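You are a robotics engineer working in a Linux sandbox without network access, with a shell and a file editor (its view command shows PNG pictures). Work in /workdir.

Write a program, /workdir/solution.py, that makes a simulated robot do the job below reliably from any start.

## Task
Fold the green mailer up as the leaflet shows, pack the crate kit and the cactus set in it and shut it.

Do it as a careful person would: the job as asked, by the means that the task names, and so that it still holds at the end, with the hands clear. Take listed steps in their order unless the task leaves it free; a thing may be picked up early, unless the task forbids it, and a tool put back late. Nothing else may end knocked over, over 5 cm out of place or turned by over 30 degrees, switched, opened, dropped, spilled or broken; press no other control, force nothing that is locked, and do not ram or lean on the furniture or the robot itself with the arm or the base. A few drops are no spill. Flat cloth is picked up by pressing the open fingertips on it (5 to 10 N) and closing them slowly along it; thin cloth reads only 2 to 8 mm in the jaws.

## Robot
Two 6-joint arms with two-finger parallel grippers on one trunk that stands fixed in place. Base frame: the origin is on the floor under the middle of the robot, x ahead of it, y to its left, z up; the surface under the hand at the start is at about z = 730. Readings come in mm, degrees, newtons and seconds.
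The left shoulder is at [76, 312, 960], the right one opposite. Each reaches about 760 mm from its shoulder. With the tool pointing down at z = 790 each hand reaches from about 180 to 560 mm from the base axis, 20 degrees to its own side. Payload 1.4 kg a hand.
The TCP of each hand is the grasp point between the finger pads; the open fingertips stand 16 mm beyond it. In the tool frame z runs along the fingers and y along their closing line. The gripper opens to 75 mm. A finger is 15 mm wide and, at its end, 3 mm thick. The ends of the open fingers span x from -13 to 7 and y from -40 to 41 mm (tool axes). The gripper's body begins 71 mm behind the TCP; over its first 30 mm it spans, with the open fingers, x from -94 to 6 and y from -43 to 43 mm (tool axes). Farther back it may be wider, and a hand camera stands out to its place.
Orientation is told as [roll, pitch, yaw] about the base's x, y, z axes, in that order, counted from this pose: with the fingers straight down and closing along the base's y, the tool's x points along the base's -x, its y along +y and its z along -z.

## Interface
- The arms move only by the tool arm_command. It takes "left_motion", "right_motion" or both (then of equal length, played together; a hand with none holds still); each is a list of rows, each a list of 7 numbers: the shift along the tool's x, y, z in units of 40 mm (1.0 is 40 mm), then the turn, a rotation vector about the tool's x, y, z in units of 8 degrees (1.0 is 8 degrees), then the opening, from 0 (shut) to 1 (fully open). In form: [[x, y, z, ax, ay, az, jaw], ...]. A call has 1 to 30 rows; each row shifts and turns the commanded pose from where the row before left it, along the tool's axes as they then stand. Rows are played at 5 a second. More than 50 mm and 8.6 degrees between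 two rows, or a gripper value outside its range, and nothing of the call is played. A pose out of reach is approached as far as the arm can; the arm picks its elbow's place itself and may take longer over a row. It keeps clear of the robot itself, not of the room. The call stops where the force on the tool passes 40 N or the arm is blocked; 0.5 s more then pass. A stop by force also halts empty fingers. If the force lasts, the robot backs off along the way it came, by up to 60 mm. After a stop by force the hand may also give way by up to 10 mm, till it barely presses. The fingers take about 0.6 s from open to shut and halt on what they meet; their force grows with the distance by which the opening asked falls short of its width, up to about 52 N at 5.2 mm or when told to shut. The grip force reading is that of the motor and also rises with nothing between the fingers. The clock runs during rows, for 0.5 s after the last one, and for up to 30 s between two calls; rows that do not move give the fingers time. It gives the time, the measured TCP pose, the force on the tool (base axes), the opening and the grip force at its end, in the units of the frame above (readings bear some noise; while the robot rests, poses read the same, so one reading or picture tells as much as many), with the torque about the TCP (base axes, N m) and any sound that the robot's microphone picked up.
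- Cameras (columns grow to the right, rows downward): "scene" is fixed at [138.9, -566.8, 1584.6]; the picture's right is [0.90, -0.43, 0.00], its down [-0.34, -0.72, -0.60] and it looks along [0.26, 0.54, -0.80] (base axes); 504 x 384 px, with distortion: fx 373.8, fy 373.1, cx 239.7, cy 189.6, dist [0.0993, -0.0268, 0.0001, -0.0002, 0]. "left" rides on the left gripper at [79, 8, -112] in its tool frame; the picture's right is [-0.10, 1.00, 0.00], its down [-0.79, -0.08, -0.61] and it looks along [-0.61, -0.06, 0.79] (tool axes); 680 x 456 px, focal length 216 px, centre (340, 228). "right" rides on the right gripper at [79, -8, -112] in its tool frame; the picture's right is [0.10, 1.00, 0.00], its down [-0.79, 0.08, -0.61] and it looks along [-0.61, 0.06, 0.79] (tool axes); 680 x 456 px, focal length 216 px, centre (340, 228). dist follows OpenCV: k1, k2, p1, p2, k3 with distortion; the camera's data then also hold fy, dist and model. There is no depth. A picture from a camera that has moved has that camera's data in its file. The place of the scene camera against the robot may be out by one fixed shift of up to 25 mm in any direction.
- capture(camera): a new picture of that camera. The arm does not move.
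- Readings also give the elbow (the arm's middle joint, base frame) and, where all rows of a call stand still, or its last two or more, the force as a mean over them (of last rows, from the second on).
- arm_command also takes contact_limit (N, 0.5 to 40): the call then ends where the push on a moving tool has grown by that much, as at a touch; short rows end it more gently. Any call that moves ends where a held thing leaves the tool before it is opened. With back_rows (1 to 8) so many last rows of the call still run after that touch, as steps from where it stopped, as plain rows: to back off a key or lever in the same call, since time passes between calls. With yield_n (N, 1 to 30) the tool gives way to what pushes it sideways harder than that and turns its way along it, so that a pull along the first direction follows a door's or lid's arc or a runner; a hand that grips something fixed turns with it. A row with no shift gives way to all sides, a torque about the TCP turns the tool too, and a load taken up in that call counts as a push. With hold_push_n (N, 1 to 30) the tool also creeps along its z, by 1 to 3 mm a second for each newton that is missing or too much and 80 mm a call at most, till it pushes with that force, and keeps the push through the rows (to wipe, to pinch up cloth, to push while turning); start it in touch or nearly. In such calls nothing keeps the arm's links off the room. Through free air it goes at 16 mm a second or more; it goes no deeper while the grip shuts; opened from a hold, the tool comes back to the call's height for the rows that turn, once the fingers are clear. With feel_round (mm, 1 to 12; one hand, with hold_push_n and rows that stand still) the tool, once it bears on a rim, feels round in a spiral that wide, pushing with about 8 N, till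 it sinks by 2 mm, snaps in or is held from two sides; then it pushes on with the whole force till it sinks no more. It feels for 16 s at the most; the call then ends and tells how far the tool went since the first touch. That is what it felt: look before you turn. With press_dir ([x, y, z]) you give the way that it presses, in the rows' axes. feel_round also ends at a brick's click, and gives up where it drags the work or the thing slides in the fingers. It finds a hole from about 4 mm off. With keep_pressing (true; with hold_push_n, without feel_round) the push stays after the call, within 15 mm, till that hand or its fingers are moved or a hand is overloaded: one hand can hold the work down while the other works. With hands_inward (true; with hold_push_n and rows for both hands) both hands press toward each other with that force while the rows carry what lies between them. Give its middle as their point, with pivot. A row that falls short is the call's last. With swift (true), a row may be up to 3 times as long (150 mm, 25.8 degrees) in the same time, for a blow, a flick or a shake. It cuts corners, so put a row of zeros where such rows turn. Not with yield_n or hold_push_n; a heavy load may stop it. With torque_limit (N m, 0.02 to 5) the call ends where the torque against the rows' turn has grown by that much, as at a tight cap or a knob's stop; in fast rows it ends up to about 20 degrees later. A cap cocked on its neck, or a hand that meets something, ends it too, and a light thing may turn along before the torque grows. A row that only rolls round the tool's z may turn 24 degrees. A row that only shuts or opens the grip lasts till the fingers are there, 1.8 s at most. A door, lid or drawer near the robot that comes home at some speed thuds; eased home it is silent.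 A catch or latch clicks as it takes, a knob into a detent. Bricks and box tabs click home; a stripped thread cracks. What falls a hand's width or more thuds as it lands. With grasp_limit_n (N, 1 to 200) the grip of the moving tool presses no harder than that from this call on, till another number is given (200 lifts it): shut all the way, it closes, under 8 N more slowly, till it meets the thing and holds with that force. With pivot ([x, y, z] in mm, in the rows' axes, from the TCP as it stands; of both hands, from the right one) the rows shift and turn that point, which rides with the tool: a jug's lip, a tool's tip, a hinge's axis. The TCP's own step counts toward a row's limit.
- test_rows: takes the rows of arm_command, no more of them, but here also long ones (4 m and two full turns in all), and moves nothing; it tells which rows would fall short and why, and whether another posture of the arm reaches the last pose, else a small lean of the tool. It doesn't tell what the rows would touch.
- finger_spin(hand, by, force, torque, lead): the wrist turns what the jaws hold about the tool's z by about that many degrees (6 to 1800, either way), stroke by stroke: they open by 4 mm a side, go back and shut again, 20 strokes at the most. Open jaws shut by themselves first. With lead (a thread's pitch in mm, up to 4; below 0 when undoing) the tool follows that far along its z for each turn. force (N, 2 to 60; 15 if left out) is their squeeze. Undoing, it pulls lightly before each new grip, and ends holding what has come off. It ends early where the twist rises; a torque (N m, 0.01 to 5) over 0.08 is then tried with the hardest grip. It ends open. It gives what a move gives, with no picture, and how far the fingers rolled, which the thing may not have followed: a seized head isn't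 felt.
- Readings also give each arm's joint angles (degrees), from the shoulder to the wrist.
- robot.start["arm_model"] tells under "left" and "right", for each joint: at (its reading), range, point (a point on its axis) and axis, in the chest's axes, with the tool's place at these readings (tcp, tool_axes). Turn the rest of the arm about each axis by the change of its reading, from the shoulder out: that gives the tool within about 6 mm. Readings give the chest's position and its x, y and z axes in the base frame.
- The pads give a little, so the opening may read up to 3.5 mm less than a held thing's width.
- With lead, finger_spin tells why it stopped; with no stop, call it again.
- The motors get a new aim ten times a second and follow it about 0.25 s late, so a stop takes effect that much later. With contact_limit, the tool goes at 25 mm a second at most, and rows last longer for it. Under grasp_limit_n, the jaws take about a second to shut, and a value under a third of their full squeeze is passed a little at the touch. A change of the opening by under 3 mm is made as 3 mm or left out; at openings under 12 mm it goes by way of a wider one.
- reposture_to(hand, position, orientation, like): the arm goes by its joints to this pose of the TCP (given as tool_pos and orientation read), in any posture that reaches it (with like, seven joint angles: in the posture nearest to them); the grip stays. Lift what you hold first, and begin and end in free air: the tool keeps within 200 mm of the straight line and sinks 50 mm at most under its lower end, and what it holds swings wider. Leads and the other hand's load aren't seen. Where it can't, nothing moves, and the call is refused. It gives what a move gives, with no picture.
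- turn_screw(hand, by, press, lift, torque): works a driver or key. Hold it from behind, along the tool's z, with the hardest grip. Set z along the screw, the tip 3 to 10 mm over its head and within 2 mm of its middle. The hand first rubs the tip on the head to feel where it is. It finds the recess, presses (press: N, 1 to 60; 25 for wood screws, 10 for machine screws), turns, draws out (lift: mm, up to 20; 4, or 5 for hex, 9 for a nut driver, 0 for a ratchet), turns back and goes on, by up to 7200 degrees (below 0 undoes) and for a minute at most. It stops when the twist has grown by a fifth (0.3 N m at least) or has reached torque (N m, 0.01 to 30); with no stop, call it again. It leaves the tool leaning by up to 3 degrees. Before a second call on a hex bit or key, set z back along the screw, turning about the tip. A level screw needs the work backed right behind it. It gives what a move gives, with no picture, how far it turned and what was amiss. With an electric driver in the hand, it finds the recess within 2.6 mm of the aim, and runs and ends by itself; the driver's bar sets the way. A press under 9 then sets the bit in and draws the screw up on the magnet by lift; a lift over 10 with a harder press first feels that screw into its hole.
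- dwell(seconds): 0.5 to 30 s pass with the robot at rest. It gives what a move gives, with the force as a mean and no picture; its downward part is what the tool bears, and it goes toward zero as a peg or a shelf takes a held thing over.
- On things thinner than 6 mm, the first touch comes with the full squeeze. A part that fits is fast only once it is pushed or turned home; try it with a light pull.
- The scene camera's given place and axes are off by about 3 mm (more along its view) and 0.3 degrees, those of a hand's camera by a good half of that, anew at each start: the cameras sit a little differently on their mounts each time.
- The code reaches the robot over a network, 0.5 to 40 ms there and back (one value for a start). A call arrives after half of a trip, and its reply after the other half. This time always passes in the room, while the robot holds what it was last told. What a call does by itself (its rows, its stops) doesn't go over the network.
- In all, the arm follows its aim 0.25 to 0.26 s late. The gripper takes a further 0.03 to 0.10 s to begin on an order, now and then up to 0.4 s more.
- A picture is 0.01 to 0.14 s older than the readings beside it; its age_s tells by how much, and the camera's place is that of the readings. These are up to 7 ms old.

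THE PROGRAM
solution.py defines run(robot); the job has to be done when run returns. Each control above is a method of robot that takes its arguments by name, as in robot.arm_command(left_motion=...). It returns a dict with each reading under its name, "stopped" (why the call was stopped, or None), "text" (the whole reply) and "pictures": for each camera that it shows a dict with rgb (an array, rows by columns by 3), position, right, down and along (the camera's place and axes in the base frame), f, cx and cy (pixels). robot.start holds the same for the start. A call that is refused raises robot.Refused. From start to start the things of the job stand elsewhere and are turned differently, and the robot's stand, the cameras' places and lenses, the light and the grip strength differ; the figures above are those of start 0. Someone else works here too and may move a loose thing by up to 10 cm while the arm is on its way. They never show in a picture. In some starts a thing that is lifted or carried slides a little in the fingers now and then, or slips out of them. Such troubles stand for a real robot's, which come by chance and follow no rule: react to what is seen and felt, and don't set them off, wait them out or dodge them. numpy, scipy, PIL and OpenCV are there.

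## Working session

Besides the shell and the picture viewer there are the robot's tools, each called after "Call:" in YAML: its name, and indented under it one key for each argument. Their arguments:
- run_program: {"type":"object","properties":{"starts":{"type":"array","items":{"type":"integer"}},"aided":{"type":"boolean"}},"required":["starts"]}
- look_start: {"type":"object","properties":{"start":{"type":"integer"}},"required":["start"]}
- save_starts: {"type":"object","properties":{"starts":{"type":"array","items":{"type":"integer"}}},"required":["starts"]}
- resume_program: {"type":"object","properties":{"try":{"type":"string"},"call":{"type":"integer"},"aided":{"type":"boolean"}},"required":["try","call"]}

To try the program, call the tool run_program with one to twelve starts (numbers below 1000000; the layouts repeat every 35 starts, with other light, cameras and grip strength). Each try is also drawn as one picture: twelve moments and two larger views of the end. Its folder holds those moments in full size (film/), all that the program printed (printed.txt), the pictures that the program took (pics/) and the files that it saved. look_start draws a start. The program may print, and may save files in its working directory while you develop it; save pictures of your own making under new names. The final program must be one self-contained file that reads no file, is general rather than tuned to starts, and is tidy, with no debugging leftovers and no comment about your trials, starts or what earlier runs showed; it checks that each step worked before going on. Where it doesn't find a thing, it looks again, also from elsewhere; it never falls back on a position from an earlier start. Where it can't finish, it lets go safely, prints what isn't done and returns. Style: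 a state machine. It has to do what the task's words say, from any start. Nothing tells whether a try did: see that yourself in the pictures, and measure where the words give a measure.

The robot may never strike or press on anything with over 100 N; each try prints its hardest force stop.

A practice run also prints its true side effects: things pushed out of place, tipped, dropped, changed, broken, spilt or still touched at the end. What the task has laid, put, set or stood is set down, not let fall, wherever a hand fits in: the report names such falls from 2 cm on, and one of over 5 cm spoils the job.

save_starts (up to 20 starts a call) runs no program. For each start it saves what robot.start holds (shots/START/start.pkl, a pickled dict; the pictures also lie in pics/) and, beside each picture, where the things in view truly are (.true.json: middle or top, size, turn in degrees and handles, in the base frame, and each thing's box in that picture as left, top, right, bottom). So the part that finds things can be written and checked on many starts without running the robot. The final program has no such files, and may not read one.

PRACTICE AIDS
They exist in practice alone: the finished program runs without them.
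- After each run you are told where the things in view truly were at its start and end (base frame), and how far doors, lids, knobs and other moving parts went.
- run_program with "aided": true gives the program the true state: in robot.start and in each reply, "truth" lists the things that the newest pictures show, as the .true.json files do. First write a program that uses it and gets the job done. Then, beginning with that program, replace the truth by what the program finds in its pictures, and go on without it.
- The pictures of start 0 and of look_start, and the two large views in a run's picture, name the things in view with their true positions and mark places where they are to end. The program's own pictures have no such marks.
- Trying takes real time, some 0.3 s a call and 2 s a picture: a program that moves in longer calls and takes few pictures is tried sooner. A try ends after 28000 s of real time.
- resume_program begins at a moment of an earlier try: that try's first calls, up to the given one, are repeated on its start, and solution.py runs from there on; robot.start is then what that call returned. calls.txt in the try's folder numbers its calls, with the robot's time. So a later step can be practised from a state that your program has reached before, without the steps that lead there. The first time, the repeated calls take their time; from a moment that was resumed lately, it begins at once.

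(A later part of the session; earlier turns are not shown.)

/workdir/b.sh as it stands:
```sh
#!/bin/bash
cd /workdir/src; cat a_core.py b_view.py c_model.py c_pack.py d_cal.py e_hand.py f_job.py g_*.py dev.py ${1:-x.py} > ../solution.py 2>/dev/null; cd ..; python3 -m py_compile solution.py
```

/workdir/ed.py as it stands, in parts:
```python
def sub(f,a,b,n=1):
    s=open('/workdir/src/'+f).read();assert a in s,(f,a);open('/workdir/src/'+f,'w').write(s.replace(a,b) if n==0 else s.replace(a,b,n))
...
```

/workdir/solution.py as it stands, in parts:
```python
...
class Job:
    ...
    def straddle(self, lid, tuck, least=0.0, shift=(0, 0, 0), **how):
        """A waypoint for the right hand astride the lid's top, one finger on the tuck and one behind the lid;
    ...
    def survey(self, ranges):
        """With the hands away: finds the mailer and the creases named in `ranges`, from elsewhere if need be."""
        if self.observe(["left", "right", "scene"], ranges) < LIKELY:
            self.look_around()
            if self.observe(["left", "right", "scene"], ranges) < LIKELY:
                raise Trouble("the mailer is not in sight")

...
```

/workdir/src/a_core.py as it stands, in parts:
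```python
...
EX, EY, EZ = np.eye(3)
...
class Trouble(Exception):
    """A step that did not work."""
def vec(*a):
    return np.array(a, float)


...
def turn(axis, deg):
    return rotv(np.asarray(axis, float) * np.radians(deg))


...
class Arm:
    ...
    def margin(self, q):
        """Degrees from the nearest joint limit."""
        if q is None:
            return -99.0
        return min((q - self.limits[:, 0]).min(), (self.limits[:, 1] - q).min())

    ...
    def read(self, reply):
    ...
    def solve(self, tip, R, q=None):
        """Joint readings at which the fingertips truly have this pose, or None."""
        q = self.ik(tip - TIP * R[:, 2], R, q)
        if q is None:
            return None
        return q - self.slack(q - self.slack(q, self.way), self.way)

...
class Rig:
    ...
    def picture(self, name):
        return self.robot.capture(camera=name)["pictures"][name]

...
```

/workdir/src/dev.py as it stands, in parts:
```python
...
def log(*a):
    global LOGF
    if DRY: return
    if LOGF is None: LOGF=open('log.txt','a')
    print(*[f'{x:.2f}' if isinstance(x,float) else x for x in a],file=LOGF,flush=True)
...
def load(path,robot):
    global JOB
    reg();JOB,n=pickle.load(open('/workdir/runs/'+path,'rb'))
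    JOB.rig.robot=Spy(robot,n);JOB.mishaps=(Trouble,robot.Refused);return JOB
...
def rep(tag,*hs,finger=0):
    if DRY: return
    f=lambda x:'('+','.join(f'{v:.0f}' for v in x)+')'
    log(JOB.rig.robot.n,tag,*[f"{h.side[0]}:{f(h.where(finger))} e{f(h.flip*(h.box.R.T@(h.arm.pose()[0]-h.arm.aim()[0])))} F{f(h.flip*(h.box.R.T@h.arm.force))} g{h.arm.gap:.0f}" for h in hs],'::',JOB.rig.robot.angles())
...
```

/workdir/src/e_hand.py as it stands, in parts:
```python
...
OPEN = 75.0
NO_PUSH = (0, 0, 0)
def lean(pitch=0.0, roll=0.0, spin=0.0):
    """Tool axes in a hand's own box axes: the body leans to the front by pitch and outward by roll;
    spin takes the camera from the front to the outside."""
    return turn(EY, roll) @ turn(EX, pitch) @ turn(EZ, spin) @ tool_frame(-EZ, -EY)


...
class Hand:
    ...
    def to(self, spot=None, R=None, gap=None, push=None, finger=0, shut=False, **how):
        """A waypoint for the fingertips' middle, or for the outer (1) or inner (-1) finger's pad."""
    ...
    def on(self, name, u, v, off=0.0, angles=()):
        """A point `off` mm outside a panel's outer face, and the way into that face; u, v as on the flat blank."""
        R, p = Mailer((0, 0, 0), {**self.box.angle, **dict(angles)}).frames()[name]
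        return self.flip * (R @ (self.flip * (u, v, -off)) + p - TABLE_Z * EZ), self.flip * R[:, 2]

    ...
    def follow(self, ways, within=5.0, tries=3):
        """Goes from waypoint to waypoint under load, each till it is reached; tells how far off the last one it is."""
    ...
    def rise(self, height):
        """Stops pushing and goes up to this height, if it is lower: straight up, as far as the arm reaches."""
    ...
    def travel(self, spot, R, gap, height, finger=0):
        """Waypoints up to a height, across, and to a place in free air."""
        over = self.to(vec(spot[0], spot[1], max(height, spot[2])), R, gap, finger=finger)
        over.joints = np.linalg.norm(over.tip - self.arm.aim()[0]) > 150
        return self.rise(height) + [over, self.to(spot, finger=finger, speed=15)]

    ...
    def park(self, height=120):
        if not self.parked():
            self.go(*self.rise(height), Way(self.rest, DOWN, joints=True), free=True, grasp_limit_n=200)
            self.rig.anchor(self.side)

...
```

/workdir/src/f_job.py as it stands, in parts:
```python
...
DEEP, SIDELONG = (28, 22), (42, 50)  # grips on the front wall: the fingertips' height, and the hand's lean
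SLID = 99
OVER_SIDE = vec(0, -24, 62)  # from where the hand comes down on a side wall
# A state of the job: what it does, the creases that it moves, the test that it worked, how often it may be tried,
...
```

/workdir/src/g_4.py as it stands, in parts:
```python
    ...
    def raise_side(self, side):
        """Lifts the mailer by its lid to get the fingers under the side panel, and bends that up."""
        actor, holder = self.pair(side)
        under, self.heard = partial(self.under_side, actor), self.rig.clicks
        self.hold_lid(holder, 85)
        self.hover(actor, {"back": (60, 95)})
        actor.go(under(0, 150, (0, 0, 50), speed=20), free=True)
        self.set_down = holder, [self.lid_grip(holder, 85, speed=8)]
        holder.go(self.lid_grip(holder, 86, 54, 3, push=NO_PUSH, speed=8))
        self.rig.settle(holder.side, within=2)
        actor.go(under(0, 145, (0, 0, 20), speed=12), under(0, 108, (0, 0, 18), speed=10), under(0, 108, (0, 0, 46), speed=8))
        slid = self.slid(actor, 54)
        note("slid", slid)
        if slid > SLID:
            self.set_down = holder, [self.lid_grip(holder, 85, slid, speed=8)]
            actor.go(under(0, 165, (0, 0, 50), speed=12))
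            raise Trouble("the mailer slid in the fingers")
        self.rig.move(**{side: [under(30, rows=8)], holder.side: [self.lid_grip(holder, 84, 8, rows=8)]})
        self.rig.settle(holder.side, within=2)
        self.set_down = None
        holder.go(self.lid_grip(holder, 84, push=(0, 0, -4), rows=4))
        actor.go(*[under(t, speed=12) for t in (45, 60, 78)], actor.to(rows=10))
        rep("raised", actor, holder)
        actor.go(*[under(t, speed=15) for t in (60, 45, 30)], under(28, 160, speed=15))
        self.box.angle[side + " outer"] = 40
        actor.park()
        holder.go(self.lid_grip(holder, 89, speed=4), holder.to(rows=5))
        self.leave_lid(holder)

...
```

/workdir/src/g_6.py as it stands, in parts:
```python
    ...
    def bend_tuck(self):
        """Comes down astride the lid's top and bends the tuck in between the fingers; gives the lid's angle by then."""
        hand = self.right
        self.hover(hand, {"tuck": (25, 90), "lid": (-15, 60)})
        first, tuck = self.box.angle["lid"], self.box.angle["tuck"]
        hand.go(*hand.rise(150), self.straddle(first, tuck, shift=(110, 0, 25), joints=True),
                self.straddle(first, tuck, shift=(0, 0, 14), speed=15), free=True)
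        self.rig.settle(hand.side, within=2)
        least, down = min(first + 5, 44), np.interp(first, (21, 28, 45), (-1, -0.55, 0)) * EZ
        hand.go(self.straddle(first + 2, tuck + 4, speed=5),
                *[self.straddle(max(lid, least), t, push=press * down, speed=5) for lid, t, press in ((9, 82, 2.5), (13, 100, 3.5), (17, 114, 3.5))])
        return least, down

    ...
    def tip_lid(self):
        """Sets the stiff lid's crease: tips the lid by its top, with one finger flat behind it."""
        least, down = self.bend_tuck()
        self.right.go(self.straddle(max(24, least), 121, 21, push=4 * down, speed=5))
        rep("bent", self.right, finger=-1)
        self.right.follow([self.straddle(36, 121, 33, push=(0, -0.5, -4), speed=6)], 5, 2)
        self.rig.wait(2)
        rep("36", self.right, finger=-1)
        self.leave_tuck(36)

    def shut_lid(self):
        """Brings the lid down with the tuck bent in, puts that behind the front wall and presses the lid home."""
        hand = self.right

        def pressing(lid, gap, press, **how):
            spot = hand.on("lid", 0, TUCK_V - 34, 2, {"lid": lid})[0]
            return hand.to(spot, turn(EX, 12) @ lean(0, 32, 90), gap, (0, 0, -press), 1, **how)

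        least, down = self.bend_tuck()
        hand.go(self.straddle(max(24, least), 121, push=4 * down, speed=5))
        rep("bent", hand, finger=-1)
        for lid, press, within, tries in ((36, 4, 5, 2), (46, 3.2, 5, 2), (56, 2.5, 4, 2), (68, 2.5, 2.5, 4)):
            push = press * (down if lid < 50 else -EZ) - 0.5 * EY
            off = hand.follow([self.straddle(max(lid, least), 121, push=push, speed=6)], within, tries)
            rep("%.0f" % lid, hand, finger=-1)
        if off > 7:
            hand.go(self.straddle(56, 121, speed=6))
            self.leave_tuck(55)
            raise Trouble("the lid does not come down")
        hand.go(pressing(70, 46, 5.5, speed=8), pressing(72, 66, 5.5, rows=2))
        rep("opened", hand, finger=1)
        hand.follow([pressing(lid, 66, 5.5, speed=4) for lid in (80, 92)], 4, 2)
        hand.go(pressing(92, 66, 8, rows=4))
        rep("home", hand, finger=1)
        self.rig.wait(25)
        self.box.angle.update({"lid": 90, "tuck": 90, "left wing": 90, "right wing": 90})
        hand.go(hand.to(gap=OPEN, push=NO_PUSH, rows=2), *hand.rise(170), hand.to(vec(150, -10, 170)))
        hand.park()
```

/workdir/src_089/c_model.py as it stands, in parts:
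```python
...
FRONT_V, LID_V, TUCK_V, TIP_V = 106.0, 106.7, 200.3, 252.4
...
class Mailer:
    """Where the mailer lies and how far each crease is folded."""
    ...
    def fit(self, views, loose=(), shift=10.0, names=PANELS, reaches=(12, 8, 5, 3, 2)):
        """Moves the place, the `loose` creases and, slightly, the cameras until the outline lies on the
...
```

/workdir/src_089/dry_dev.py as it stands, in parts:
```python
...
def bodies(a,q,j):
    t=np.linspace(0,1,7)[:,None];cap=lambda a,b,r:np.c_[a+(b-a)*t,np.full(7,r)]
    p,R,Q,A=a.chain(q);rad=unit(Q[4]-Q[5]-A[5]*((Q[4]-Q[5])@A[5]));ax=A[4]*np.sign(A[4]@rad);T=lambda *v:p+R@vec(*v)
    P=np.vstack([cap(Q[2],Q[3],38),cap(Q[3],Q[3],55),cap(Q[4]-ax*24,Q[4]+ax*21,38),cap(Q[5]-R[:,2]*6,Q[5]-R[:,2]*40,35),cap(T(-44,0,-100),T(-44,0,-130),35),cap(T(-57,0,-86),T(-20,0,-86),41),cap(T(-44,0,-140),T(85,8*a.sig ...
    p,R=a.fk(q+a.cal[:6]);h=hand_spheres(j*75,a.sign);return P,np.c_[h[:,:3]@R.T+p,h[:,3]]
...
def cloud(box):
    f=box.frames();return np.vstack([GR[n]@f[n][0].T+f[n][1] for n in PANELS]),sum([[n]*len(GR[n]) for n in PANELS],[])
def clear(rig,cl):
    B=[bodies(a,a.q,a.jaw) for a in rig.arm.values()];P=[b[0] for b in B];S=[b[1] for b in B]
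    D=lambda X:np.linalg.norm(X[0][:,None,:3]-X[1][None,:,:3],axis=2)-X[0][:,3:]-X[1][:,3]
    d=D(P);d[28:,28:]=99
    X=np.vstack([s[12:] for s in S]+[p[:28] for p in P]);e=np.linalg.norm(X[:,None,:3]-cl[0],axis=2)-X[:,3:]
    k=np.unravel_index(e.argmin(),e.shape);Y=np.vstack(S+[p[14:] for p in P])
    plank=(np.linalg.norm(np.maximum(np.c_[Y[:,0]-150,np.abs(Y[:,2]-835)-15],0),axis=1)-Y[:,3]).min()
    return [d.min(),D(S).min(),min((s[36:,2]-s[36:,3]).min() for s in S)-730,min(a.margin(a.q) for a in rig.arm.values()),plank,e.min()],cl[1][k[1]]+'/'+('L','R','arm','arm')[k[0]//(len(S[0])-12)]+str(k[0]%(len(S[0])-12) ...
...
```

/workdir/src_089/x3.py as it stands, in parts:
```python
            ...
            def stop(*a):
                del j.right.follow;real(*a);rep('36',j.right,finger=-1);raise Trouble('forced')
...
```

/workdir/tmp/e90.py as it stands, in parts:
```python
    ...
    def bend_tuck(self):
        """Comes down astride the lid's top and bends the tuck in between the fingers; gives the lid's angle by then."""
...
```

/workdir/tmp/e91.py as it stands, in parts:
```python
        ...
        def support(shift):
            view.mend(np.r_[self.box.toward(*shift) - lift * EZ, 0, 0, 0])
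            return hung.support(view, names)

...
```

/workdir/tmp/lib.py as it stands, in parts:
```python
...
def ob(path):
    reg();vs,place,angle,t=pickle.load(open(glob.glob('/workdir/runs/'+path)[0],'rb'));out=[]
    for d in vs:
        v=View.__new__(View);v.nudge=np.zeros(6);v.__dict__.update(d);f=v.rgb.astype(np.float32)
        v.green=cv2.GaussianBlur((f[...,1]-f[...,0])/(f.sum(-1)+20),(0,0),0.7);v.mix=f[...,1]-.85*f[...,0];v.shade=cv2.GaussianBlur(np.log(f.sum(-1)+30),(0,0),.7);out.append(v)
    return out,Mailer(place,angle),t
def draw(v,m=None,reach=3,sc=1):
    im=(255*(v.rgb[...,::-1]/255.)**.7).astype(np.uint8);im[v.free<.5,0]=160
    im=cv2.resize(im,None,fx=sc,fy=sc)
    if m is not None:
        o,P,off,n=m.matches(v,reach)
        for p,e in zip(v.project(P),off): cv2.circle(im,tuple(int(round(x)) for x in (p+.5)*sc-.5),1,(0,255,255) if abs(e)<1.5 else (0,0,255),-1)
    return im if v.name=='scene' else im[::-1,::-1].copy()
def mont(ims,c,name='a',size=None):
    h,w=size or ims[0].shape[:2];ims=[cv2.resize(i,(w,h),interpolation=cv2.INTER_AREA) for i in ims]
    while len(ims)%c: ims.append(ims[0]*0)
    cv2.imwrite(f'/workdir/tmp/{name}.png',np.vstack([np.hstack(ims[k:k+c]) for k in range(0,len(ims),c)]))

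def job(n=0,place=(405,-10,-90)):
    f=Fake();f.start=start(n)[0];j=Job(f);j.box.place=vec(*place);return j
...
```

```bash
cd /workdir && for d in runs/090_*; do echo "== $d"; awk '/CK s18/{p=1} p' $d/log.txt | grep -vE '^CK|^   #| (46|home) ' | sed -E 's/Rt~84|Ri~96|Lt~84|Li~96//g; s/ +/ /g; s/r:\([-0-9,]+\) //; s/F\([-0-9,]+\) //' | cut -d' ' -f2- | cut -c1-100 | head -10 | tr '\n' ';'; echo; done
```

```text
== runs/090_start202
seen r 0.80 [404.5 -0.5 -89.1] lid~4 tuck~56 :: |415,3,-88;bent e(3,-2,-5) g34 :: lid=19 tuck=135 |412,2,-88;36 e(3,-4,-6) g34 :: lid=33 |412,1,-88;seen lrs 0.90 [404.9 0.4 -87.5] lid~22 tuck~73 :: tuck=80 |416,6,-86;seen r 0.76 [403.4 2.5 -87.7] lid~21 tuck~74 :: lid=15 |416,6,-86;bent e(3,-7,-4) g38 :: lid=29 tuck=124 |413,5,-86;36 e(1,-4,-1) g38 :: lid=34 tuck=129 |413,5,-86;56 e(2,-2,-1) g38 :: lid=55 |413,5,-86;68 e(-0,0,-0) g38 :: lid=67 |415,7,-86;opened e(3,0,-7) g66 :: lid=77 tuck=100 |411,3,-87;
== runs/090_start219
seen r 0.83 [406.5 -1.4 -90.2] lid~3 tuck~51 :: |420,1,-90;bent e(2,-2,-5) g34 :: lid=20 tuck=131 |419,1,-90;36 e(3,-4,-5) g34 :: lid=34 |419,1,-90;seen lrs 0.88 [410.1 -0.3 -88.8] lid~22 tuck~72 :: lid=16 tuck=76 |424,4,-88;seen r 0.83 [409.5 1.4 -89. ] lid~21 tuck~74 :: |424,4,-88;bent e(4,-9,-4) g37 :: lid=30 tuck=121 |423,3,-88;36 e(4,-5,-3) g38 :: lid=35 tuck=127 |422,3,-88;56 e(-1,1,0) g38 :: lid=52 tuck=129 |426,8,-88;68 e(-2,1,1) g38 :: lid=64 |427,8,-88;opened e(1,5,-2) g66 :: lid=66 tuck=105 |424,7,-88;
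== runs/090_start221
seen r 0.82 [403.1 -2.2 -92.4] lid~3 tuck~52 :: |409,-4,-93;bent e(2,-2,-5) g35 :: lid=20 tuck=128 |406,-4,-92;36 e(2,-4,-5) g35 :: lid=33 |406,-4,-92;seen lrs 0.90 [403.9 -2.1 -91. ] lid~21 tuck~71 :: tuck=76 |410,-2,-91;seen r 0.83 [401.4 -1.1 -91.2] lid~21 tuck~73 :: lid=16 |410,-2,-91;bent e(2,-3,-2) g38 :: lid=81 tuck=72 |421,-2,-91 tilt 37;36 e(5,-7,-7) g41 :: lid=61 tuck=63 |441,-5,-90;56 e(-1,1,1) g41 :: lid=65 tuck=70 |440,-3,-91;68 e(-2,-1,2) g41 :: lid=73 tuck=72 |439,-2,-91;opened e(4,-3,-7) g66 :: lid=79 |432,-6,-90;
== runs/090_start224
clamp l:(75,-20,49) e(-1,1,1) g9 :: |428,15,-89;seen lrs 0.88 [419.9 6.3 -89.2] :: |408,18,-88;seen r 0.90 [420.1 5.4 -89.2] lid~3 tuck~67 :: |408,18,-88;bent e(4,-3,-8) g35 :: lid=18 tuck=134 |403,15,-88;36 e(4,-4,-7) g35 :: lid=32 |403,15,-88;seen lrs 0.93 [419.8 9.1 -88.5] lid~18 tuck~76 :: lid=14 tuck=80 |409,20,-87;seen r 0.85 [420.2 7.5 -88.6] lid~19 tuck~76 :: |409,20,-87;bent e(2,-6,-3) g37 :: lid=26 tuck=122 |409,20,-87;36 e(1,-1,0) g41 :: lid=29 tuck=126 |408,20,-87;56 e(2,-0,1) g38 :: lid=49 |407,20,-87;
== runs/090_start229
seen r 0.85 [401.8 2.8 -89.4] lid~2 tuck~53 :: |403,11,-88;bent e(4,-1,-6) g34 :: B=91 lid=20 tuck=131 |400,9,-89;36 e(4,-4,-6) g34 :: lid=33 |400,9,-89;seen lrs 0.90 [403.8 3.8 -88.1] lid~20 tuck~72 :: tuck=77 |403,14,-87;seen r 0.82 [401.9 6.1 -88.6] lid~20 tuck~75 :: lid=16 |403,14,-87;bent e(3,-8,-6) g37 :: lid=29 tuck=120 |403,14,-87;36 e(2,-4,-3) g38 :: lid=35 tuck=126 |403,14,-87;56 e(2,-1,-2) g38 :: lid=55 |404,16,-87;68 e(2,-1,-1) g38 :: lid=67 |404,16,-87;opened e(4,6,-4) g66 :: tuck=105 |403,16,-87;
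== runs/090_start232
seen r 0.83 [412.6 -2.8 -91.9] lid~3 tuck~55 :: |411,-17,-94;bent e(3,-2,-7) g35 :: B=91 lid=19 tuck=130 |410,-17,-94;36 e(3,-4,-6) g35 :: lid=32 |410,-17,-94;seen lrs 0.94 [416.8 0.9 -90. ] lid~20 tuck~73 :: lid=15 tuck=77 |415,-15,-92;seen r 0.85 [415.4 -0.5 -90.4] lid~21 tuck~73 :: |415,-15,-92;bent e(2,-5,-5) g37 :: lid=25 tuck=125 |413,-15,-92;36 e(1,-2,-3) g40 :: tuck=130 |411,-15,-93;56 e(2,-0,0) g40 :: lid=46 |411,-15,-93;68 e(0,-0,1) g40 :: lid=59 |412,-14,-93;opened e(2,6,-2) g66 :: tuck=106 |410,-14,-93;
== runs/090_start241
seen r 0.81 [407.3 -3.2 -90.9] lid~5 tuck~53 :: |407,-1,-90;bent e(2,-3,-7) g36 :: lid=18 tuck=132 |404,-2,-90;36 e(3,-5,-7) g36 :: lid=32 |404,-2,-90;seen lrs 0.86 [408.6 -4.5 -88.9] lid~21 tuck~73 :: |409,0,-88;seen r 0.78 [408.4 -2.7 -89.1] lid~21 tuck~74 :: lid=15 tuck=78 |409,0,-88;bent e(2,-6,-3) g36 :: lid=27 tuck=123 |409,-1,-88;36 e(1,-4,-1) g40 :: lid=32 tuck=125 |409,-1,-88;56 e(1,-3,-2) g40 :: lid=53 |409,-1,-88;68 e(-0,-1,-1) g40 :: lid=64 |411,0,-88;opened e(3,5,-2) g66 :: tuck=106 |409,-1,-88;
== runs/090_start248
seen r 0.85 [420.6 1. -87.7] lid~3 tuck~55 :: |426,-3,-87;bent e(4,-4,-7) g34 :: lid=19 tuck=135 |421,-4,-88;36 e(4,-5,-6) g34 :: lid=32 |420,-4,-87;seen lrs 0.91 [420.9 2.6 -85.6] lid~19 tuck~76 :: lid=15 tuck=80 |426,1,-85;seen r 0.85 [419.4 4.4 -85.8] lid~18 tuck~78 :: |426,1,-85;bent e(3,-5,-6) g36 :: lid=27 tuck=127 |425,1,-85;36 e(1,-2,-2) g40 :: lid=33 |426,1,-85;56 e(1,-1,-0) g40 :: lid=53 |426,1,-85;68 e(1,-1,-1) g40 :: lid=66 |426,1,-85;opened e(3,-1,-6) g66 :: lid=75 tuck=102 |420,-1,-85;
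== runs/090_start249
seen r 0.84 [402.2 -0.7 -90.6] lid~4 tuck~53 :: |405,1,-90;bent e(4,-2,-4) g34 :: lid=19 tuck=132 |402,0,-90;36 e(4,-3,-5) g34 :: lid=32 |402,0,-90;seen lrs 0.89 [401.7 0.2 -89. ] lid~21 tuck~72 :: lid=15 tuck=78 |406,3,-89;seen r 0.84 [402. 1.5 -89.4] lid~20 tuck~74 :: |406,3,-89;bent e(2,-6,-4) g37 :: lid=28 tuck=121 |405,3,-89;36 e(0,-3,-1) g38 :: lid=34 tuck=127 |404,3,-88;56 e(1,-2,-1) g38 :: lid=54 |404,3,-88;68 e(1,-2,-1) g38 :: lid=66 |405,3,-88;opened e(2,5,-4) g66 :: lid=69 tuck=104 |405,3,-89;
== runs/090_start250
clamp l:(77,-19,49) e(-1,2,1) g9 :: lid=-1 |429,-5,-93;seen lrs 0.88 [408.5 2.8 -89.7] :: Lt=84 |406,-8,-91;seen r 0.89 [406.4 2.6 -89.4] lid~3 tuck~65 :: |406,-8,-91;bent e(3,-1,-5) g34 :: B=91 lid=19 tuck=131 |405,-9,-91;36 e(3,-2,-5) g34 :: lid=33 |405,-9,-91;seen lrs 0.93 [408.9 6.6 -88.7] lid~21 tuck~72 :: |408,-6,-90;seen r 0.83 [407.1 5. -88.8] lid~21 tuck~73 :: lid=16 tuck=77 |408,-6,-90;bent e(2,-6,-4) g37 :: lid=28 tuck=122 |407,-6,-90;36 e(1,-4,-3) g40 :: lid=34 tuck=125 |407,-6,-90;56 e(2,-2,-1) g40 :: lid=53 |407,-6,-90;
== runs/090_start251
seen r 0.84 [400.2 -2.3 -89.6] lid~2 tuck~53 :: |403,-7,-90;bent e(3,-2,-6) g34 :: lid=20 tuck=131 |402,-7,-91;36 e(3,-4,-5) g34 :: lid=33 |401,-7,-91;seen lrs 0.91 [402.7 1.4 -88.4] lid~21 tuck~72 :: tuck=77 |406,-4,-89;seen r 0.84 [401.6 1. -88.8] lid~20 tuck~73 :: lid=16 |406,-4,-89;bent e(3,-6,-4) g38 :: lid=26 tuck=122 |405,-4,-89;36 e(1,-4,-1) g38 :: lid=34 tuck=125 |405,-4,-89;56 e(2,-2,-2) g38 :: lid=55 |406,-3,-90;68 e(1,1,-2) g38 :: lid=67 |409,-1,-90;opened e(3,4,-4) g67 :: lid=69 tuck=104 |406,-3,-90;
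== runs/090_start252
seen r 0.84 [401.2 -4.1 -89.8] lid~4 tuck~53 :: |393,-7,-91;bent e(3,-2,-5) g34 :: lid=19 tuck=129 |391,-8,-91;36 e(3,-4,-5) g34 :: lid=32 |390,-9,-91;seen lrs 0.91 [401. -2.3 -87.9] lid~21 tuck~72 :: |394,-4,-89;seen r 0.83 [400.8 -2.4 -88.3] lid~20 tuck~73 :: lid=15 tuck=77 |394,-4,-89;bent e(1,-6,-4) g37 :: lid=27 tuck=120 |393,-4,-89;36 e(0,-4,-1) g40 :: lid=33 |393,-4,-89;56 e(0,-4,-1) g40 :: lid=54 |393,-4,-89;68 e(-0,0,-2) g40 :: lid=66 |398,-3,-89;opened e(6,6,-4) g66 :: tuck=106 |393,-5,-90;
```

```bash
cd /workdir && cat > src/x7.py <<'E'
@guard
def run(robot):
    j=load('090_start221/ck_s19.pkl',robot)
    h=j.right;real=h.go
    def go(*ways,**k):
        if len(ways)==4 and not k:
            rep('before',h,finger=-1);j.rig.picture('scene');j.rig.picture('left')
            for w in ways:
                real(w);rep('step',h,finger=-1);j.rig.picture('left')
        else: real(*ways,**k)
    h.go=go
    least,down=j.bend_tuck()
    h.go(j.straddle(max(24, least), 121, push=4 * down, speed=5));rep('bent',h,finger=-1);j.rig.picture('left');j.rig.picture('right')
E
./b.sh x7.py; grep -n "^72[0-9]" runs/090_start221/calls.txt | cut -c1-150; sed -n '/CK s4/,/CK s5/p' runs/090_start221/log.txt | cut -c1-170
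```

```text
720:720 1451.4 s capture
721:721 1451.4 s capture
722:722 1451.5 s capture
723:723 1455.7 s arm_command
724:724 1457.4 s dwell
725:725 1457.5 s capture
726:726 1464.2 s arm_command
727:727 1464.9 s arm_command
728:728 1465.6 s arm_command
729:729 1466.4 s arm_command
CK s4 fold the back wall call 150 t 294 05:50 cpu 18
155 took l:(24,-43,31) e(-1,4,2) F(0,1,-1) g2 :: F=94 |345,8,-91
MISHAP the fingers missed the lid ['fold_back', 'raise_back', 'check_grip']
CK r175 RETRY the fingers missed the lid call 175 t 343 05:51 cpu 20
179 seen lrs 0.73 [344.3   5.8 -91. ] F~97 B~-1 lid~1 ::  |345,6,-91
184 took l:(24,-44,29) e(-2,-1,0) F(1,1,2) g0 :: F=49 |382,-8,-92 tilt 11
MISHAP the fingers missed the front wall ['raise_back', 'take_wall', 'check_grip']
CK r193 RETRY the fingers missed the front wall call 193 t 373 05:52 cpu 28
197 seen lrs 0.97 [345.2  -4.6 -86.9] F~65 B~-0 lid~-1 ::  |351,-4,-87
200 took l:(25,-59,28) e(0,1,1) F(-0,0,0) g2 :: F=65 |353,-4,-87
MISHAP the fingers missed the lid ['fold_back', 'raise_back', 'check_grip']
CK r220 RETRY the fingers missed the lid call 220 t 425 05:53 cpu 32
224 seen lrs 0.95 [330.3  -8.4 -93.8] F~81 B~-0 lid~0 ::  |336,-8,-94
228 took l:(27,-53,29) e(2,-0,-1) F(-1,-0,-0) g2 :: F=81 |337,-8,-94
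232 handed r:(65,163,60) e(3,7,0) F(1,0,0) g3 l:(16,-61,30) e(-8,1,3) F(1,-3,2) g2 :: F=77 Lo=3 Rw=11 |386,-9,-88 tilt 14
233 released r:(64,161,62) e(2,4,2) F(-0,0,-0) g2 l:(21,9,50) e(1,1,-0) F(-0,0,0) g75 :: B=3 lid=4 Lt=2 Ro=-4 Rw=5 |381,-8,-88 tilt 11
237 up r:(69,51,109) e(7,4,-8) F(4,4,0) g3 l:(18,-3,2) e(-2,0,-4) F(-0,-2,15) g75 :: B=79 lid=10 Lo=1 Lw=-3 Ro=0 |374,-16,-88
241 lid l:(15,43,164) e(-1,-1,-2) F(2,-2,0) g2 :: B=65 lid=8 Lw=-1 Rw=2 |367,-7,-90 tilt 14
249 first l:(12,-68,81) e(-3,1,4) F(-1,2,4) g2 :: B=138 lid=13 Lbe=-3 |409,-11,-91 tilt 1
251 deep [45. 12. 36.] l:(14,-69,78) e(-1,-0,1) F(-1,-1,3) g2 r:(48,7,32) e(2,-5,-3) F(1,2,6) g0 :: B=142 lid=10 Rbe=-10 |408,-11,-91
252 held l:(14,-71,77) e(-1,-2,-1) F(-0,-1,3) g2 r:(49,6,31) e(2,-6,-5) F(-1,2,5) g0 :: B=144 lid=7 Rbe=-18 |407,-11,-91
263 seen lrs 0.93 [404.6 -10.  -90.6] F~75 B~83 lid~4 ::  |408,-10,-91
CK s5 fold the right back ear call 263 t 552 05:58 cpu 43
```

Call:
resume_program:
  try: "090_start221"
  call: 722
  aided: true

```text
start 221: the program ran to its end; ended at 1469 s after 18 calls; force stops 0; side effects: mailer lid is still touched; mailer flap is still touched; picture: runs/091_start221/film.png
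truly, at the start (base frame, mm): green mailer middle [293.0, 33.0, 731.0], turned -122.0 degrees; crate kit middle [509.0, 171.0, 738.0], turned 69.0 degrees; green mailer inside top [297.0, 31.0, 733.0], turned -122.0 degrees; cactus set middle [426.0, -194.0, 738.0], turned 145.0 degrees; stair tread middle [318.0, -570.0, 772.0], turned -180.0 degrees; stair tread middle [221.0, -570.0, 772.0], turned -180.0 degrees; newel post middle [420.0, -542.0, 769.0], turned 180.0 degrees; pole sleeve middle [470.0, -542.0, 763.0], turned 180.0 degrees; stair tread middle [318.0, -662.0, 772.0], turned -180.0 degrees; stair tread middle [221.0, -662.0, 772.0], turned -180.0 degrees; glazed roof panel middle [68.0, -560.0, 738.0], turned 180.0 degrees; green mailer left front ear middle [281.0, 158.0, 731.0], turned to -0.0 degrees (shut 90.0, open 0.0); green mailer left inner wall middle [385.0, 183.0, 731.0], turned to -0.0 degrees (shut 90.0, open 0.0); tiled stair base middle [470.0, -675.0, 839.0], turned 180.0 degrees; green mailer left wall top middle [369.0, 156.0, 731.0], turned to -0.0 degrees (shut 90.0, open 0.0); green mailer left outer wall middle [352.0, 129.0, 731.0], turned to -0.0 degrees (shut 90.0, open 0.0)
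truly, at the end (base frame, mm): green mailer middle [410.0, -2.0, 731.0], turned -91.0 degrees; crate kit middle [417.0, -5.0, 741.0], turned 92.0 degrees; cactus set middle [408.0, -8.0, 758.0], turned 161.0 degrees; green mailer tuck flap middle [393.0, -2.0, 848.0], turned to 112.3 degrees (shut 90.0, open 0.0); green mailer lid middle [432.0, -3.0, 829.0], turned to 31.0 degrees (shut 90.0, open 0.0); green mailer right lid wing middle [413.0, -74.0, 818.0], turned to 92.0 degrees (shut 90.0, open 0.0); green mailer left lid wing middle [416.0, 68.0, 818.0], turned to 93.6 degrees (shut 90.0, open 0.0); green mailer right wall top middle [408.0, -83.0, 790.0], turned to 82.5 degrees (shut 90.0, open 0.0); green mailer front wall middle [361.0, -1.0, 760.0], turned to 89.5 degrees (shut 90.0, open 0.0); green mailer back wall middle [458.0, -4.0, 761.0], turned to 91.3 degrees (shut 90.0, open 0.0); green mailer left wall top middle [412.0, 78.0, 790.0], turned to 82.5 degrees (shut 90.0, open 0.0); green mailer right inner wall middle [408.0, -79.0, 762.0], turned to 96.7 degrees (shut 90.0, open 0.0); green mailer right outer wall middle [408.0, -86.0, 761.0], turned to 89.6 degrees (shut 90.0, open 0.0); green mailer left inner wall middle [412.0, 74.0, 762.0], turned to 96.8 degrees (shut 90.0, open 0.0); green mailer left outer wall middle [412.0, 81.0, 761.0], turned to 89.6 degrees (shut 90.0, open 0.0); mailer leaflet middle [703.0, 41.0, 863.0], turned -87.0 degrees
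truly, parts that move: green mailer left front ear turns from 90 (shut) to 0 (open) degrees: -0 at the start, -8.1 to 148.5 on the way, 89.4 at the end; green mailer left inner wall turns from 90 (shut) to 0 (open) degrees: -0 at the start, -0 to 118 on the way, 96.8 at the end; green mailer left wall top turns from 90 (shut) to 0 (open) degrees: -0 at the start, -0 to 98.2 on the way, 82.5 at the end; green mailer left outer wall turns from 90 (shut) to 0 (open) degrees: -0 at the start, -0 to 90.4 on the way, 89.6 at the end; green mailer right inner wall turns from 90 (shut) to 0 (open) degrees: -0 at the start, -0.4 to 117.4 on the way, 96.7 at the end; green mailer right lid wing turns from 90 (shut) to 0 (open) degrees: 0 at the start, 0 to 154.4 on the way, 92 at the end; green mailer left back ear turns from 90 (shut) to 0 (open) degrees: 0 at the start, -16.1 to 156.4 on the way, 89.4 at the end; green mailer front wall turns from 90 (shut) to 0 (open) degrees: 0 at the start, 0 to 138.7 on the way, 89.5 at the end
```

```bash
cd /workdir; cat runs/091_start221/log.txt | cut -c1-150; ls runs/091_start221/pics | grep png; python3 - <<'E'
import glob,cv2,numpy as np
f=sorted(glob.glob('/workdir/runs/091_start221/pics/*left.png'))[-6:]
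im=[cv2.imread(x) for x in f]
cv2.imwrite('/workdir/tmp/a.png',np.vstack([np.hstack(im[:3]),np.hstack(im[3:6])]))
E
```

```text
725 seen r 0.84 [401.4  -1.3 -91.2] lid~21 tuck~72 :: F=90 B=91 lid=16 tuck=76 Lt=82 Li=97 Lw=94 Rfe=89 Rbe=89 Ro=90 Rt=83 Rw=92 |410,-2,-91
727 before r:(-0,-18,165) e(0,1,-1) F(2,-1,1) g45 ::  |410,-2,-91
730 step r:(-1,-22,149) e(0,-1,1) F(0,1,2) g48 :: Lo=90 Ri=97 |410,-2,-91
732 step r:(2,-27,136) e(1,-2,-3) F(-0,0,3) g48 :: lid=21 tuck=84 |410,-2,-91
734 step r:(3,-27,122) e(4,-5,-5) F(1,-1,3) g48 :: lid=26 tuck=95 |410,-2,-91
736 step r:(3,-23,115) e(3,-8,-4) F(-0,-1,3) g42 :: lid=29 tuck=105 |410,-2,-91
738 bent r:(3,-19,112) e(3,-8,-3) F(2,-2,4) g38 :: lid=31 tuck=112 |410,-2,-91
785_scene.png
788_right.png
791_scene.png
792_left.png
794_left.png
796_left.png
798_left.png
800_left.png
802_left.png
803_right.png
```

View /workdir/runs/091_start221/film.png

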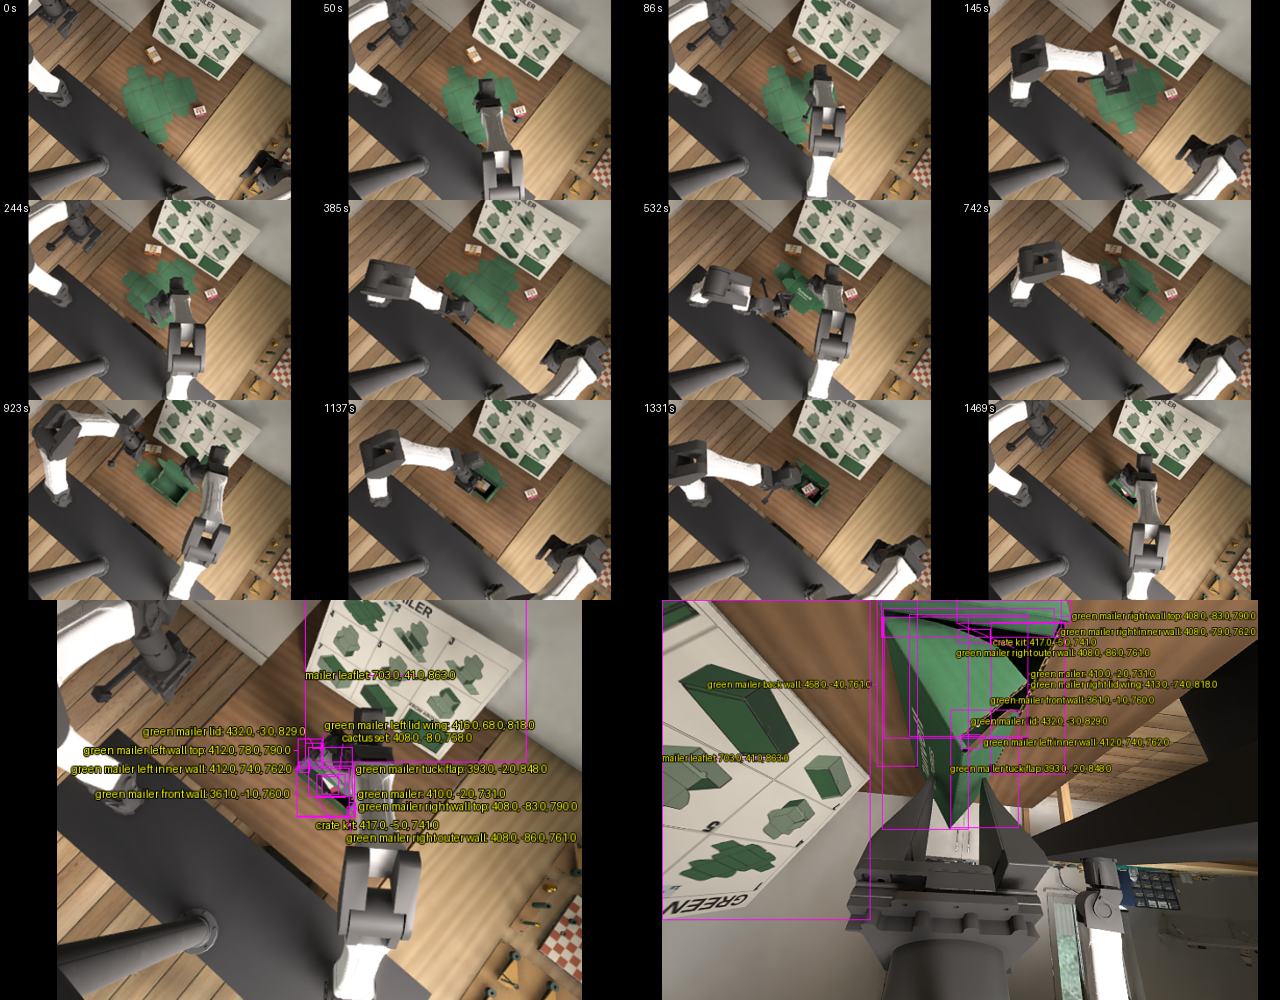

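```bash
cd /workdir && cat tmp/lib.py | head -30; cat > tmp/bs.py <<'E'
exec(open('/workdir/tmp/lib.py').read())
import multiprocessing as mp
DRY=True
def one(c):
    u0,w0,pitch,roll,spin,gap=c;W=np.full(7,99.)
    for p in ((385,-18),(405,0),(430,18),(430,-18),(385,18)):
        j=job(0,(*p,-90));b=j.box
        for k in b.angle: b.angle[k]=90
        b.angle.update(lid=20,tuck=75,back=88,front=88)
        L,Rr=j.left,j.right
        R=lean(pitch,roll,spin);w=L.to(vec(u0,56,w0),R,gap)
        q=L.arm.solve(w.tip,w.R)
        if q is None: return None
        L.arm.q=q;L.arm.jaw=gap/75
        for lid,t in ((20,75),(26,121),(46,121),(68,121),(92,0)):
            b.angle.update(lid=lid,tuck=t or 90)
            w2=j.straddle(lid,t) if t else Rr.to(Rr.on("lid",0,TUCK_V-34,2)[0],turn(EX,12)@lean(0,32,90),66,finger=1)
            Rr.arm.q=Rr.arm.solve(w2.tip,w2.R);Rr.arm.jaw=w2.jaw
            m=clear(j.rig,cloud(b))[0]
            S=bodies(L.arm,L.arm.q,L.arm.jaw)[1];cl=cloud(b)[0]
            e=(np.linalg.norm(S[12:,None,:3]-cl,axis=2)-S[12:,3:]).min()
            W=np.minimum(W,[m[0],m[1],m[2],L.arm.margin(q),q[2],e,99])
    return c,W[:6].round().astype(int).tolist()
C=[(u,w,p,r,s,g) for u in(0,20,40) for w in(44,) for p in(-10,-20,-30) for r in(20,35,50,60) for s in(0,30,60,90) for g in(0,)]
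with mp.Pool(8) as P: out=[o for o in P.map(one,C) if o]
out.sort(key=lambda o:-min(o[1][0]-10,o[1][1],o[1][2],o[1][3]*2,o[1][5]*6+5))
for o in out[:25]: print(o)
E
./b.sh; timeout 500 python3 tmp/bs.py
```

```text
import sys,types,glob
exec(open('/workdir/solution.py').read().split('@guard')[0])
exec(open('/workdir/src/dry_dev.py').read())
class Fake:
    start={};Refused=Exception
def start(n):
    st=pickle.load(open(f'/workdir/shots/{n}/start.pkl','rb'));arms={s:Arm(st,s) for s in HANDS};tr={}
    for f in glob.glob(f'/workdir/shots/{n}/**/*.true.json',recursive=True):
        d=json.load(open(f));d=d['things'] if isinstance(d,dict) else d
        tr.update({t['name']:t for t in d})
    return st,arms,{k:View(k,p,arms) for k,p in st['pictures'].items()},tr
def ob(path):
    reg();vs,place,angle,t=pickle.load(open(glob.glob('/workdir/runs/'+path)[0],'rb'));out=[]
    for d in vs:
        v=View.__new__(View);v.nudge=np.zeros(6);v.__dict__.update(d);f=v.rgb.astype(np.float32)
        v.green=cv2.GaussianBlur((f[...,1]-f[...,0])/(f.sum(-1)+20),(0,0),0.7);v.mix=f[...,1]-.85*f[...,0];v.shade=cv2.GaussianBlur(np.log(f.sum(-1)+30),(0,0),.7);out.append(v)
    return out,Mailer(place,angle),t
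def draw(v,m=None,reach=3,sc=1):
    im=(255*(v.rgb[...,::-1]/255.)**.7).astype(np.uint8);im[v.free<.5,0]=160
    im=cv2.resize(im,None,fx=sc,fy=sc)
    if m is not None:
        o,P,off,n=m.matches(v,reach)
        for p,e in zip(v.project(P),off): cv2.circle(im,tuple(int(round(x)) for x in (p+.5)*sc-.5),1,(0,255,255) if abs(e)<1.5 else (0,0,255),-1)
    return im if v.name=='scene' else im[::-1,::-1].copy()
def mont(ims,c,name='a',size=None):
    h,w=size or ims[0].shape[:2];ims=[cv2.resize(i,(w,h),interpolation=cv2.INTER_AREA) for i in ims]
    while len(ims)%c: ims.append(ims[0]*0)
    cv2.imwrite(f'/workdir/tmp/{name}.png',np.vstack([np.hstack(ims[k:k+c]) for k in range(0,len(ims),c)]))

def job(n=0,place=(405,-10,-90)):
((20, 44, -10, 50, 0, 0), [99, 62, 67, 31, 43, 9])
((20, 44, -10, 50, 30, 0), [87, 61, 79, 32, 46, 9])
((40, 44, -10, 50, 30, 0), [99, 69, 79, 30, 48, 9])
((40, 44, -10, 50, 0, 0), [99, 70, 67, 29, 45, 9])
((0, 44, -10, 60, 30, 0), [86, 56, 60, 28, 51, 8])
((20, 44, -10, 60, 30, 0), [99, 61, 60, 28, 53, 8])
((40, 44, -10, 60, 30, 0), [99, 70, 60, 27, 53, 8])
((0, 44, -10, 60, 0, 0), [99, 56, 52, 28, 47, 8])
((20, 44, -10, 60, 0, 0), [99, 62, 52, 27, 49, 8])
((40, 44, -10, 60, 0, 0), [99, 70, 52, 27, 48, 8])
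((0, 44, -10, 50, 0, 0), [85, 49, 67, 33, 40, 9])
((40, 44, -10, 50, 60, 0), [90, 55, 61, 35, 57, 7])
((0, 44, -10, 50, 30, 0), [71, 46, 79, 34, 42, 9])
((20, 44, -10, 50, 60, 0), [73, 45, 61, 37, 55, 7])
((40, 44, -10, 35, 30, 0), [78, 56, 99, 20, 31, 11])
((40, 44, -10, 35, 60, 0), [59, 39, 99, 25, 43, 9])
((40, 44, -10, 35, 0, 0), [94, 65, 88, 19, 31, 11])
((40, 44, -10, 50, 90, 0), [79, 36, 51, 37, 68, 6])
((0, 44, -10, 50, 60, 0), [56, 34, 61, 38, 52, 7])
((0, 44, -10, 60, 60, 0), [72, 44, 34, 28, 61, 5])
((20, 44, -10, 60, 60, 0), [89, 53, 34, 28, 62, 5])
((40, 44, -10, 60, 60, 0), [99, 66, 34, 27, 63, 5])
((20, 44, -10, 35, 0, 0), [78, 50, 88, 15, 19, 11])
((20, 44, -10, 35, 60, 0), [41, 29, 99, 24, 36, 9])
((20, 44, -10, 35, 30, 0), [61, 40, 99, 14, 17, 10])
```

```bash
cd /workdir && cat > tmp/e92.py <<'E'
from ed import *
sub('g_6.py','''        hand = self.right

        def pressing(''','''        hand, stop = self.right, self.left

        def pressing(''')
sub('g_6.py','''        least, down = self.bend_tuck()
        hand.go(self.straddle(max(24, least), 121, push=4 * down, speed=5))
''','''        stop.go(*stop.travel(vec(135, 85, 85), lean(-10, 50), 0, 120), stop.to(vec(10, 72, 48), speed=15), free=True)
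        stop.go(stop.to(vec(10, 56, 46), speed=4))
        self.holder = stop
        rep("stop", stop)
        least, down = self.bend_tuck()
        hand.follow([self.straddle(max(24, least), 121, push=3 * down, speed=5)], 5, 2)
''')
sub('g_6.py','''            raise Trouble("the lid does not come down")
''','''            raise Trouble("the lid does not come down")
''')
sub('g_6.py','''        hand.go(hand.to(gap=OPEN, push=NO_PUSH, rows=2), *hand.rise(170), hand.to(vec(150, -10, 170)))
        hand.park()
''','''        hand.go(hand.to(gap=OPEN, push=NO_PUSH, rows=2), *hand.rise(170), hand.to(vec(150, -10, 170)))
        hand.park()
        stop.go(stop.to(vec(10, 72, 48), speed=8), stop.to(vec(135, 85, 85), speed=15))
        stop.park()
''')
sub('g_6.py','''"""Brings the lid down with the tuck bent in, puts that behind the front wall and presses the lid home."""''','''"""Brings the lid down with the tuck bent in, puts that behind the front wall and presses the lid home.
        The other hand stands behind the back wall, so that the mailer neither slides nor tips away."""''')
sub('g_6.py','''rep("bent", hand, finger=-1)
        for lid''','''rep("bent", hand, stop, finger=-1)
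        for lid''')
sub('f_job.py','SLID = 99\n','')
sub('g_4.py','slid > SLID','slid > 14')
E
PYTHONPATH=. python3 tmp/e92.py; cat > src/x7.py <<'E'
@guard
def run(robot):
    j=load('090_start221/ck_s19.pkl',robot);j.rig.still=True
    n=int(os.getcwd().split('runs/')[-1][:3]) if 'runs/' in os.getcwd() else 0
    log('cwd',os.getcwd())
    w=j.rig.wait;j.rig.wait=lambda s:w(min(s,4))
    j.shut_lid();j.survey({"lid": (0, 94), "tuck": (20, 98)})
E
./b.sh x7.py; python3 tmp/feas.py "[(405,0),(385,15),(428,-18)]" | tail -3
```

```text
(405, 0) 
(385, 15) 
(428, -18) shut:Xl[-135,85,120]
```

Call:
resume_program:
  try: "090_start221"
  call: 722
  aided: true

```text
start 221: the program ran to its end; ended at 1516 s after 36 calls; force stops 0; side effects: none; picture: runs/092_start221/film.png
truly, at the start (base frame, mm): green mailer middle [293.0, 33.0, 731.0], turned -122.0 degrees; crate kit middle [509.0, 171.0, 738.0], turned 69.0 degrees; green mailer inside top [297.0, 31.0, 733.0], turned -122.0 degrees; cactus set middle [426.0, -194.0, 738.0], turned 145.0 degrees; stair tread middle [318.0, -570.0, 772.0], turned -180.0 degrees; stair tread middle [221.0, -570.0, 772.0], turned -180.0 degrees; newel post middle [420.0, -542.0, 769.0], turned 180.0 degrees; pole sleeve middle [470.0, -542.0, 763.0], turned 180.0 degrees; stair tread middle [318.0, -662.0, 772.0], turned -180.0 degrees; stair tread middle [221.0, -662.0, 772.0], turned -180.0 degrees; glazed roof panel middle [68.0, -560.0, 738.0], turned 180.0 degrees; green mailer left front ear middle [281.0, 158.0, 731.0], turned to -0.0 degrees (shut 90.0, open 0.0); green mailer left inner wall middle [385.0, 183.0, 731.0], turned to -0.0 degrees (shut 90.0, open 0.0); tiled stair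 base middle [470.0, -675.0, 839.0], turned 180.0 degrees; green mailer left wall top middle [369.0, 156.0, 731.0], turned to -0.0 degrees (shut 90.0, open 0.0); green mailer left outer wall middle [352.0, 129.0, 731.0], turned to -0.0 degrees (shut 90.0, open 0.0)
truly, at the end (base frame, mm): stair tread middle [318.0, -570.0, 772.0], turned -180.0 degrees; stair tread middle [221.0, -570.0, 772.0], turned -180.0 degrees; newel post middle [420.0, -542.0, 769.0], turned 180.0 degrees; stair tread middle [318.0, -662.0, 772.0], turned -180.0 degrees; stair tread middle [221.0, -662.0, 772.0], turned -180.0 degrees; green mailer left wall top middle [349.0, 79.0, 790.0], turned to 82.4 degrees (shut 90.0, open 0.0); green mailer left outer wall middle [348.0, 82.0, 761.0], turned to 89.6 degrees (shut 90.0, open 0.0); green mailer left inner wall middle [350.0, 75.0, 762.0], turned to 96.8 degrees (shut 90.0, open 0.0); green mailer right wall top middle [409.0, -70.0, 790.0], turned to 82.4 degrees (shut 90.0, open 0.0); green mailer right outer wall middle [411.0, -73.0, 761.0], turned to 89.6 degrees (shut 90.0, open 0.0); green mailer right inner wall middle [408.0, -66.0, 762.0], turned to 96.8 degrees (shut 90.0, open 0.0); tiled stair base middle [470.0, -675.0, 839.0], turned 180.0 degrees; green mailer front wall middle [334.0, -14.0, 760.0], turned to 89.1 degrees (shut 90.0, open 0.0); green mailer tuck flap middle [337.0, -13.0, 760.0], turned to 88.6 degrees (shut 90.0, open 0.0); green mailer lid middle [379.0, 4.0, 788.0], turned to 91.0 degrees (shut 90.0, open 0.0); green mailer back wall middle [423.0, 22.0, 761.0], turned to 91.3 degrees (shut 90.0, open 0.0)
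truly, parts that move: green mailer left front ear turns from 90 (shut) to 0 (open) degrees: -0 at the start, -0 to -0 on the way, -0 at the end; green mailer left inner wall turns from 90 (shut) to 0 (open) degrees: -0 at the start, -0 to 96.8 on the way, 96.8 at the end; green mailer left wall top turns from 90 (shut) to 0 (open) degrees: -0 at the start, -0 to 82.5 on the way, 82.4 at the end; green mailer left outer wall turns from 90 (shut) to 0 (open) degrees: -0 at the start, -0 to 89.6 on the way, 89.6 at the end; green mailer right wall top turns from 90 (shut) to 0 (open) degrees: 82.6 at the start, 82.4 to 82.6 on the way, 82.4 at the end; green mailer right lid wing turns from 90 (shut) to 0 (open) degrees: 92 at the start, 92 to 92 on the way, 92 at the end; green mailer left lid wing turns from 90 (shut) to 0 (open) degrees: 93.6 at the start, 93.6 to 93.6 on the way, 93.6 at the end; green mailer right outer wall turns from 90 (shut) to 0 (open) degrees: 89.6 at the start, 89.6 to 89.6 on the way, 89.6 at the end
```

```bash
cd /workdir; cut -c1-170 runs/092_start221/log.txt
```

```text
cwd /workdir/runs/092_start221
724 stop l:(10,56,43) e(0,-0,-3) F(-0,4,-1) g0 :: F=90 B=91 lid=16 tuck=76 Lo=90 Lt=82 Li=97 Lw=94 Ro=90 Rt=83 Ri=97 Rw=92 |410,-2,-91
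727 seen r 0.83 [402.6  -1.3 -90.9] lid~23 tuck~25 ::  |410,-2,-91
732 bent r:(-3,16,140) e(-3,30,29) F(7,-3,16) g39 l:(11,70,39) e(2,13,-7) F(0,4,-2) g0 :: lid=20 tuck=104 |411,2,-91 tilt 19
734 36 r:(17,-69,72) e(16,-49,-35) F(0,-3,1) g39 :: lid=83 tuck=96 |423,-4,-79
736 46 r:(4,-29,83) e(4,-3,-7) F(-0,1,0) g39 ::  |417,-6,-75
737 56 r:(-1,-32,76) e(-1,-1,-0) F(-1,2,-0) g39 ::  |417,-6,-75
741 68 r:(-3,-31,62) e(-3,1,3) F(-1,-0,2) g39 :: lid=91 tuck=88 |417,-6,-75
742 opened r:(14,-6,72) e(14,-1,-11) F(-2,3,2) g66 ::  |387,-12,-69 tilt 4
747 home r:(-5,-7,71) e(-5,3,8) F(6,-1,20) g66 ::  |386,6,-69
758 seen lrs 0.89 [378.    3.  -68.3] lid~86 tuck~87 ::  |379,4,-68
```

```bash
cd /workdir && ls runs/092_start221 runs/091_start221 | grep ob_; cat > tmp/tk.py <<'E'
exec(open('/workdir/tmp/lib.py').read())
ims=[]
for p in ('092_start221/ob_727.pkl','091_start221/ob_725.pkl'):
    vs,m,t=ob(p);m.fit(vs);ims.append(draw(vs[0],m)[60:400,150:560])
    print([ (a,round(Mailer(m.place,{**m.angle,'tuck':a}).support(vs[0],['tuck']))) for a in range(25,95,6)])
mont(ims,2,size=(680,820))
E
./b.sh; python3 tmp/tk.py
```

```text
ob_725.pkl
ob_727.pkl
ob_758.pkl
[(25, 0), (31, 0), (37, 0), (43, 0), (49, 0), (55, 0), (61, 0), (67, 0), (73, 0), (79, -3), (85, -8), (91, -9)]
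[(25, -32), (31, -31), (37, -23), (43, -4), (49, 0), (55, 0), (61, 0), (67, -5), (73, 61), (79, 10), (85, 3), (91, 0)]
```

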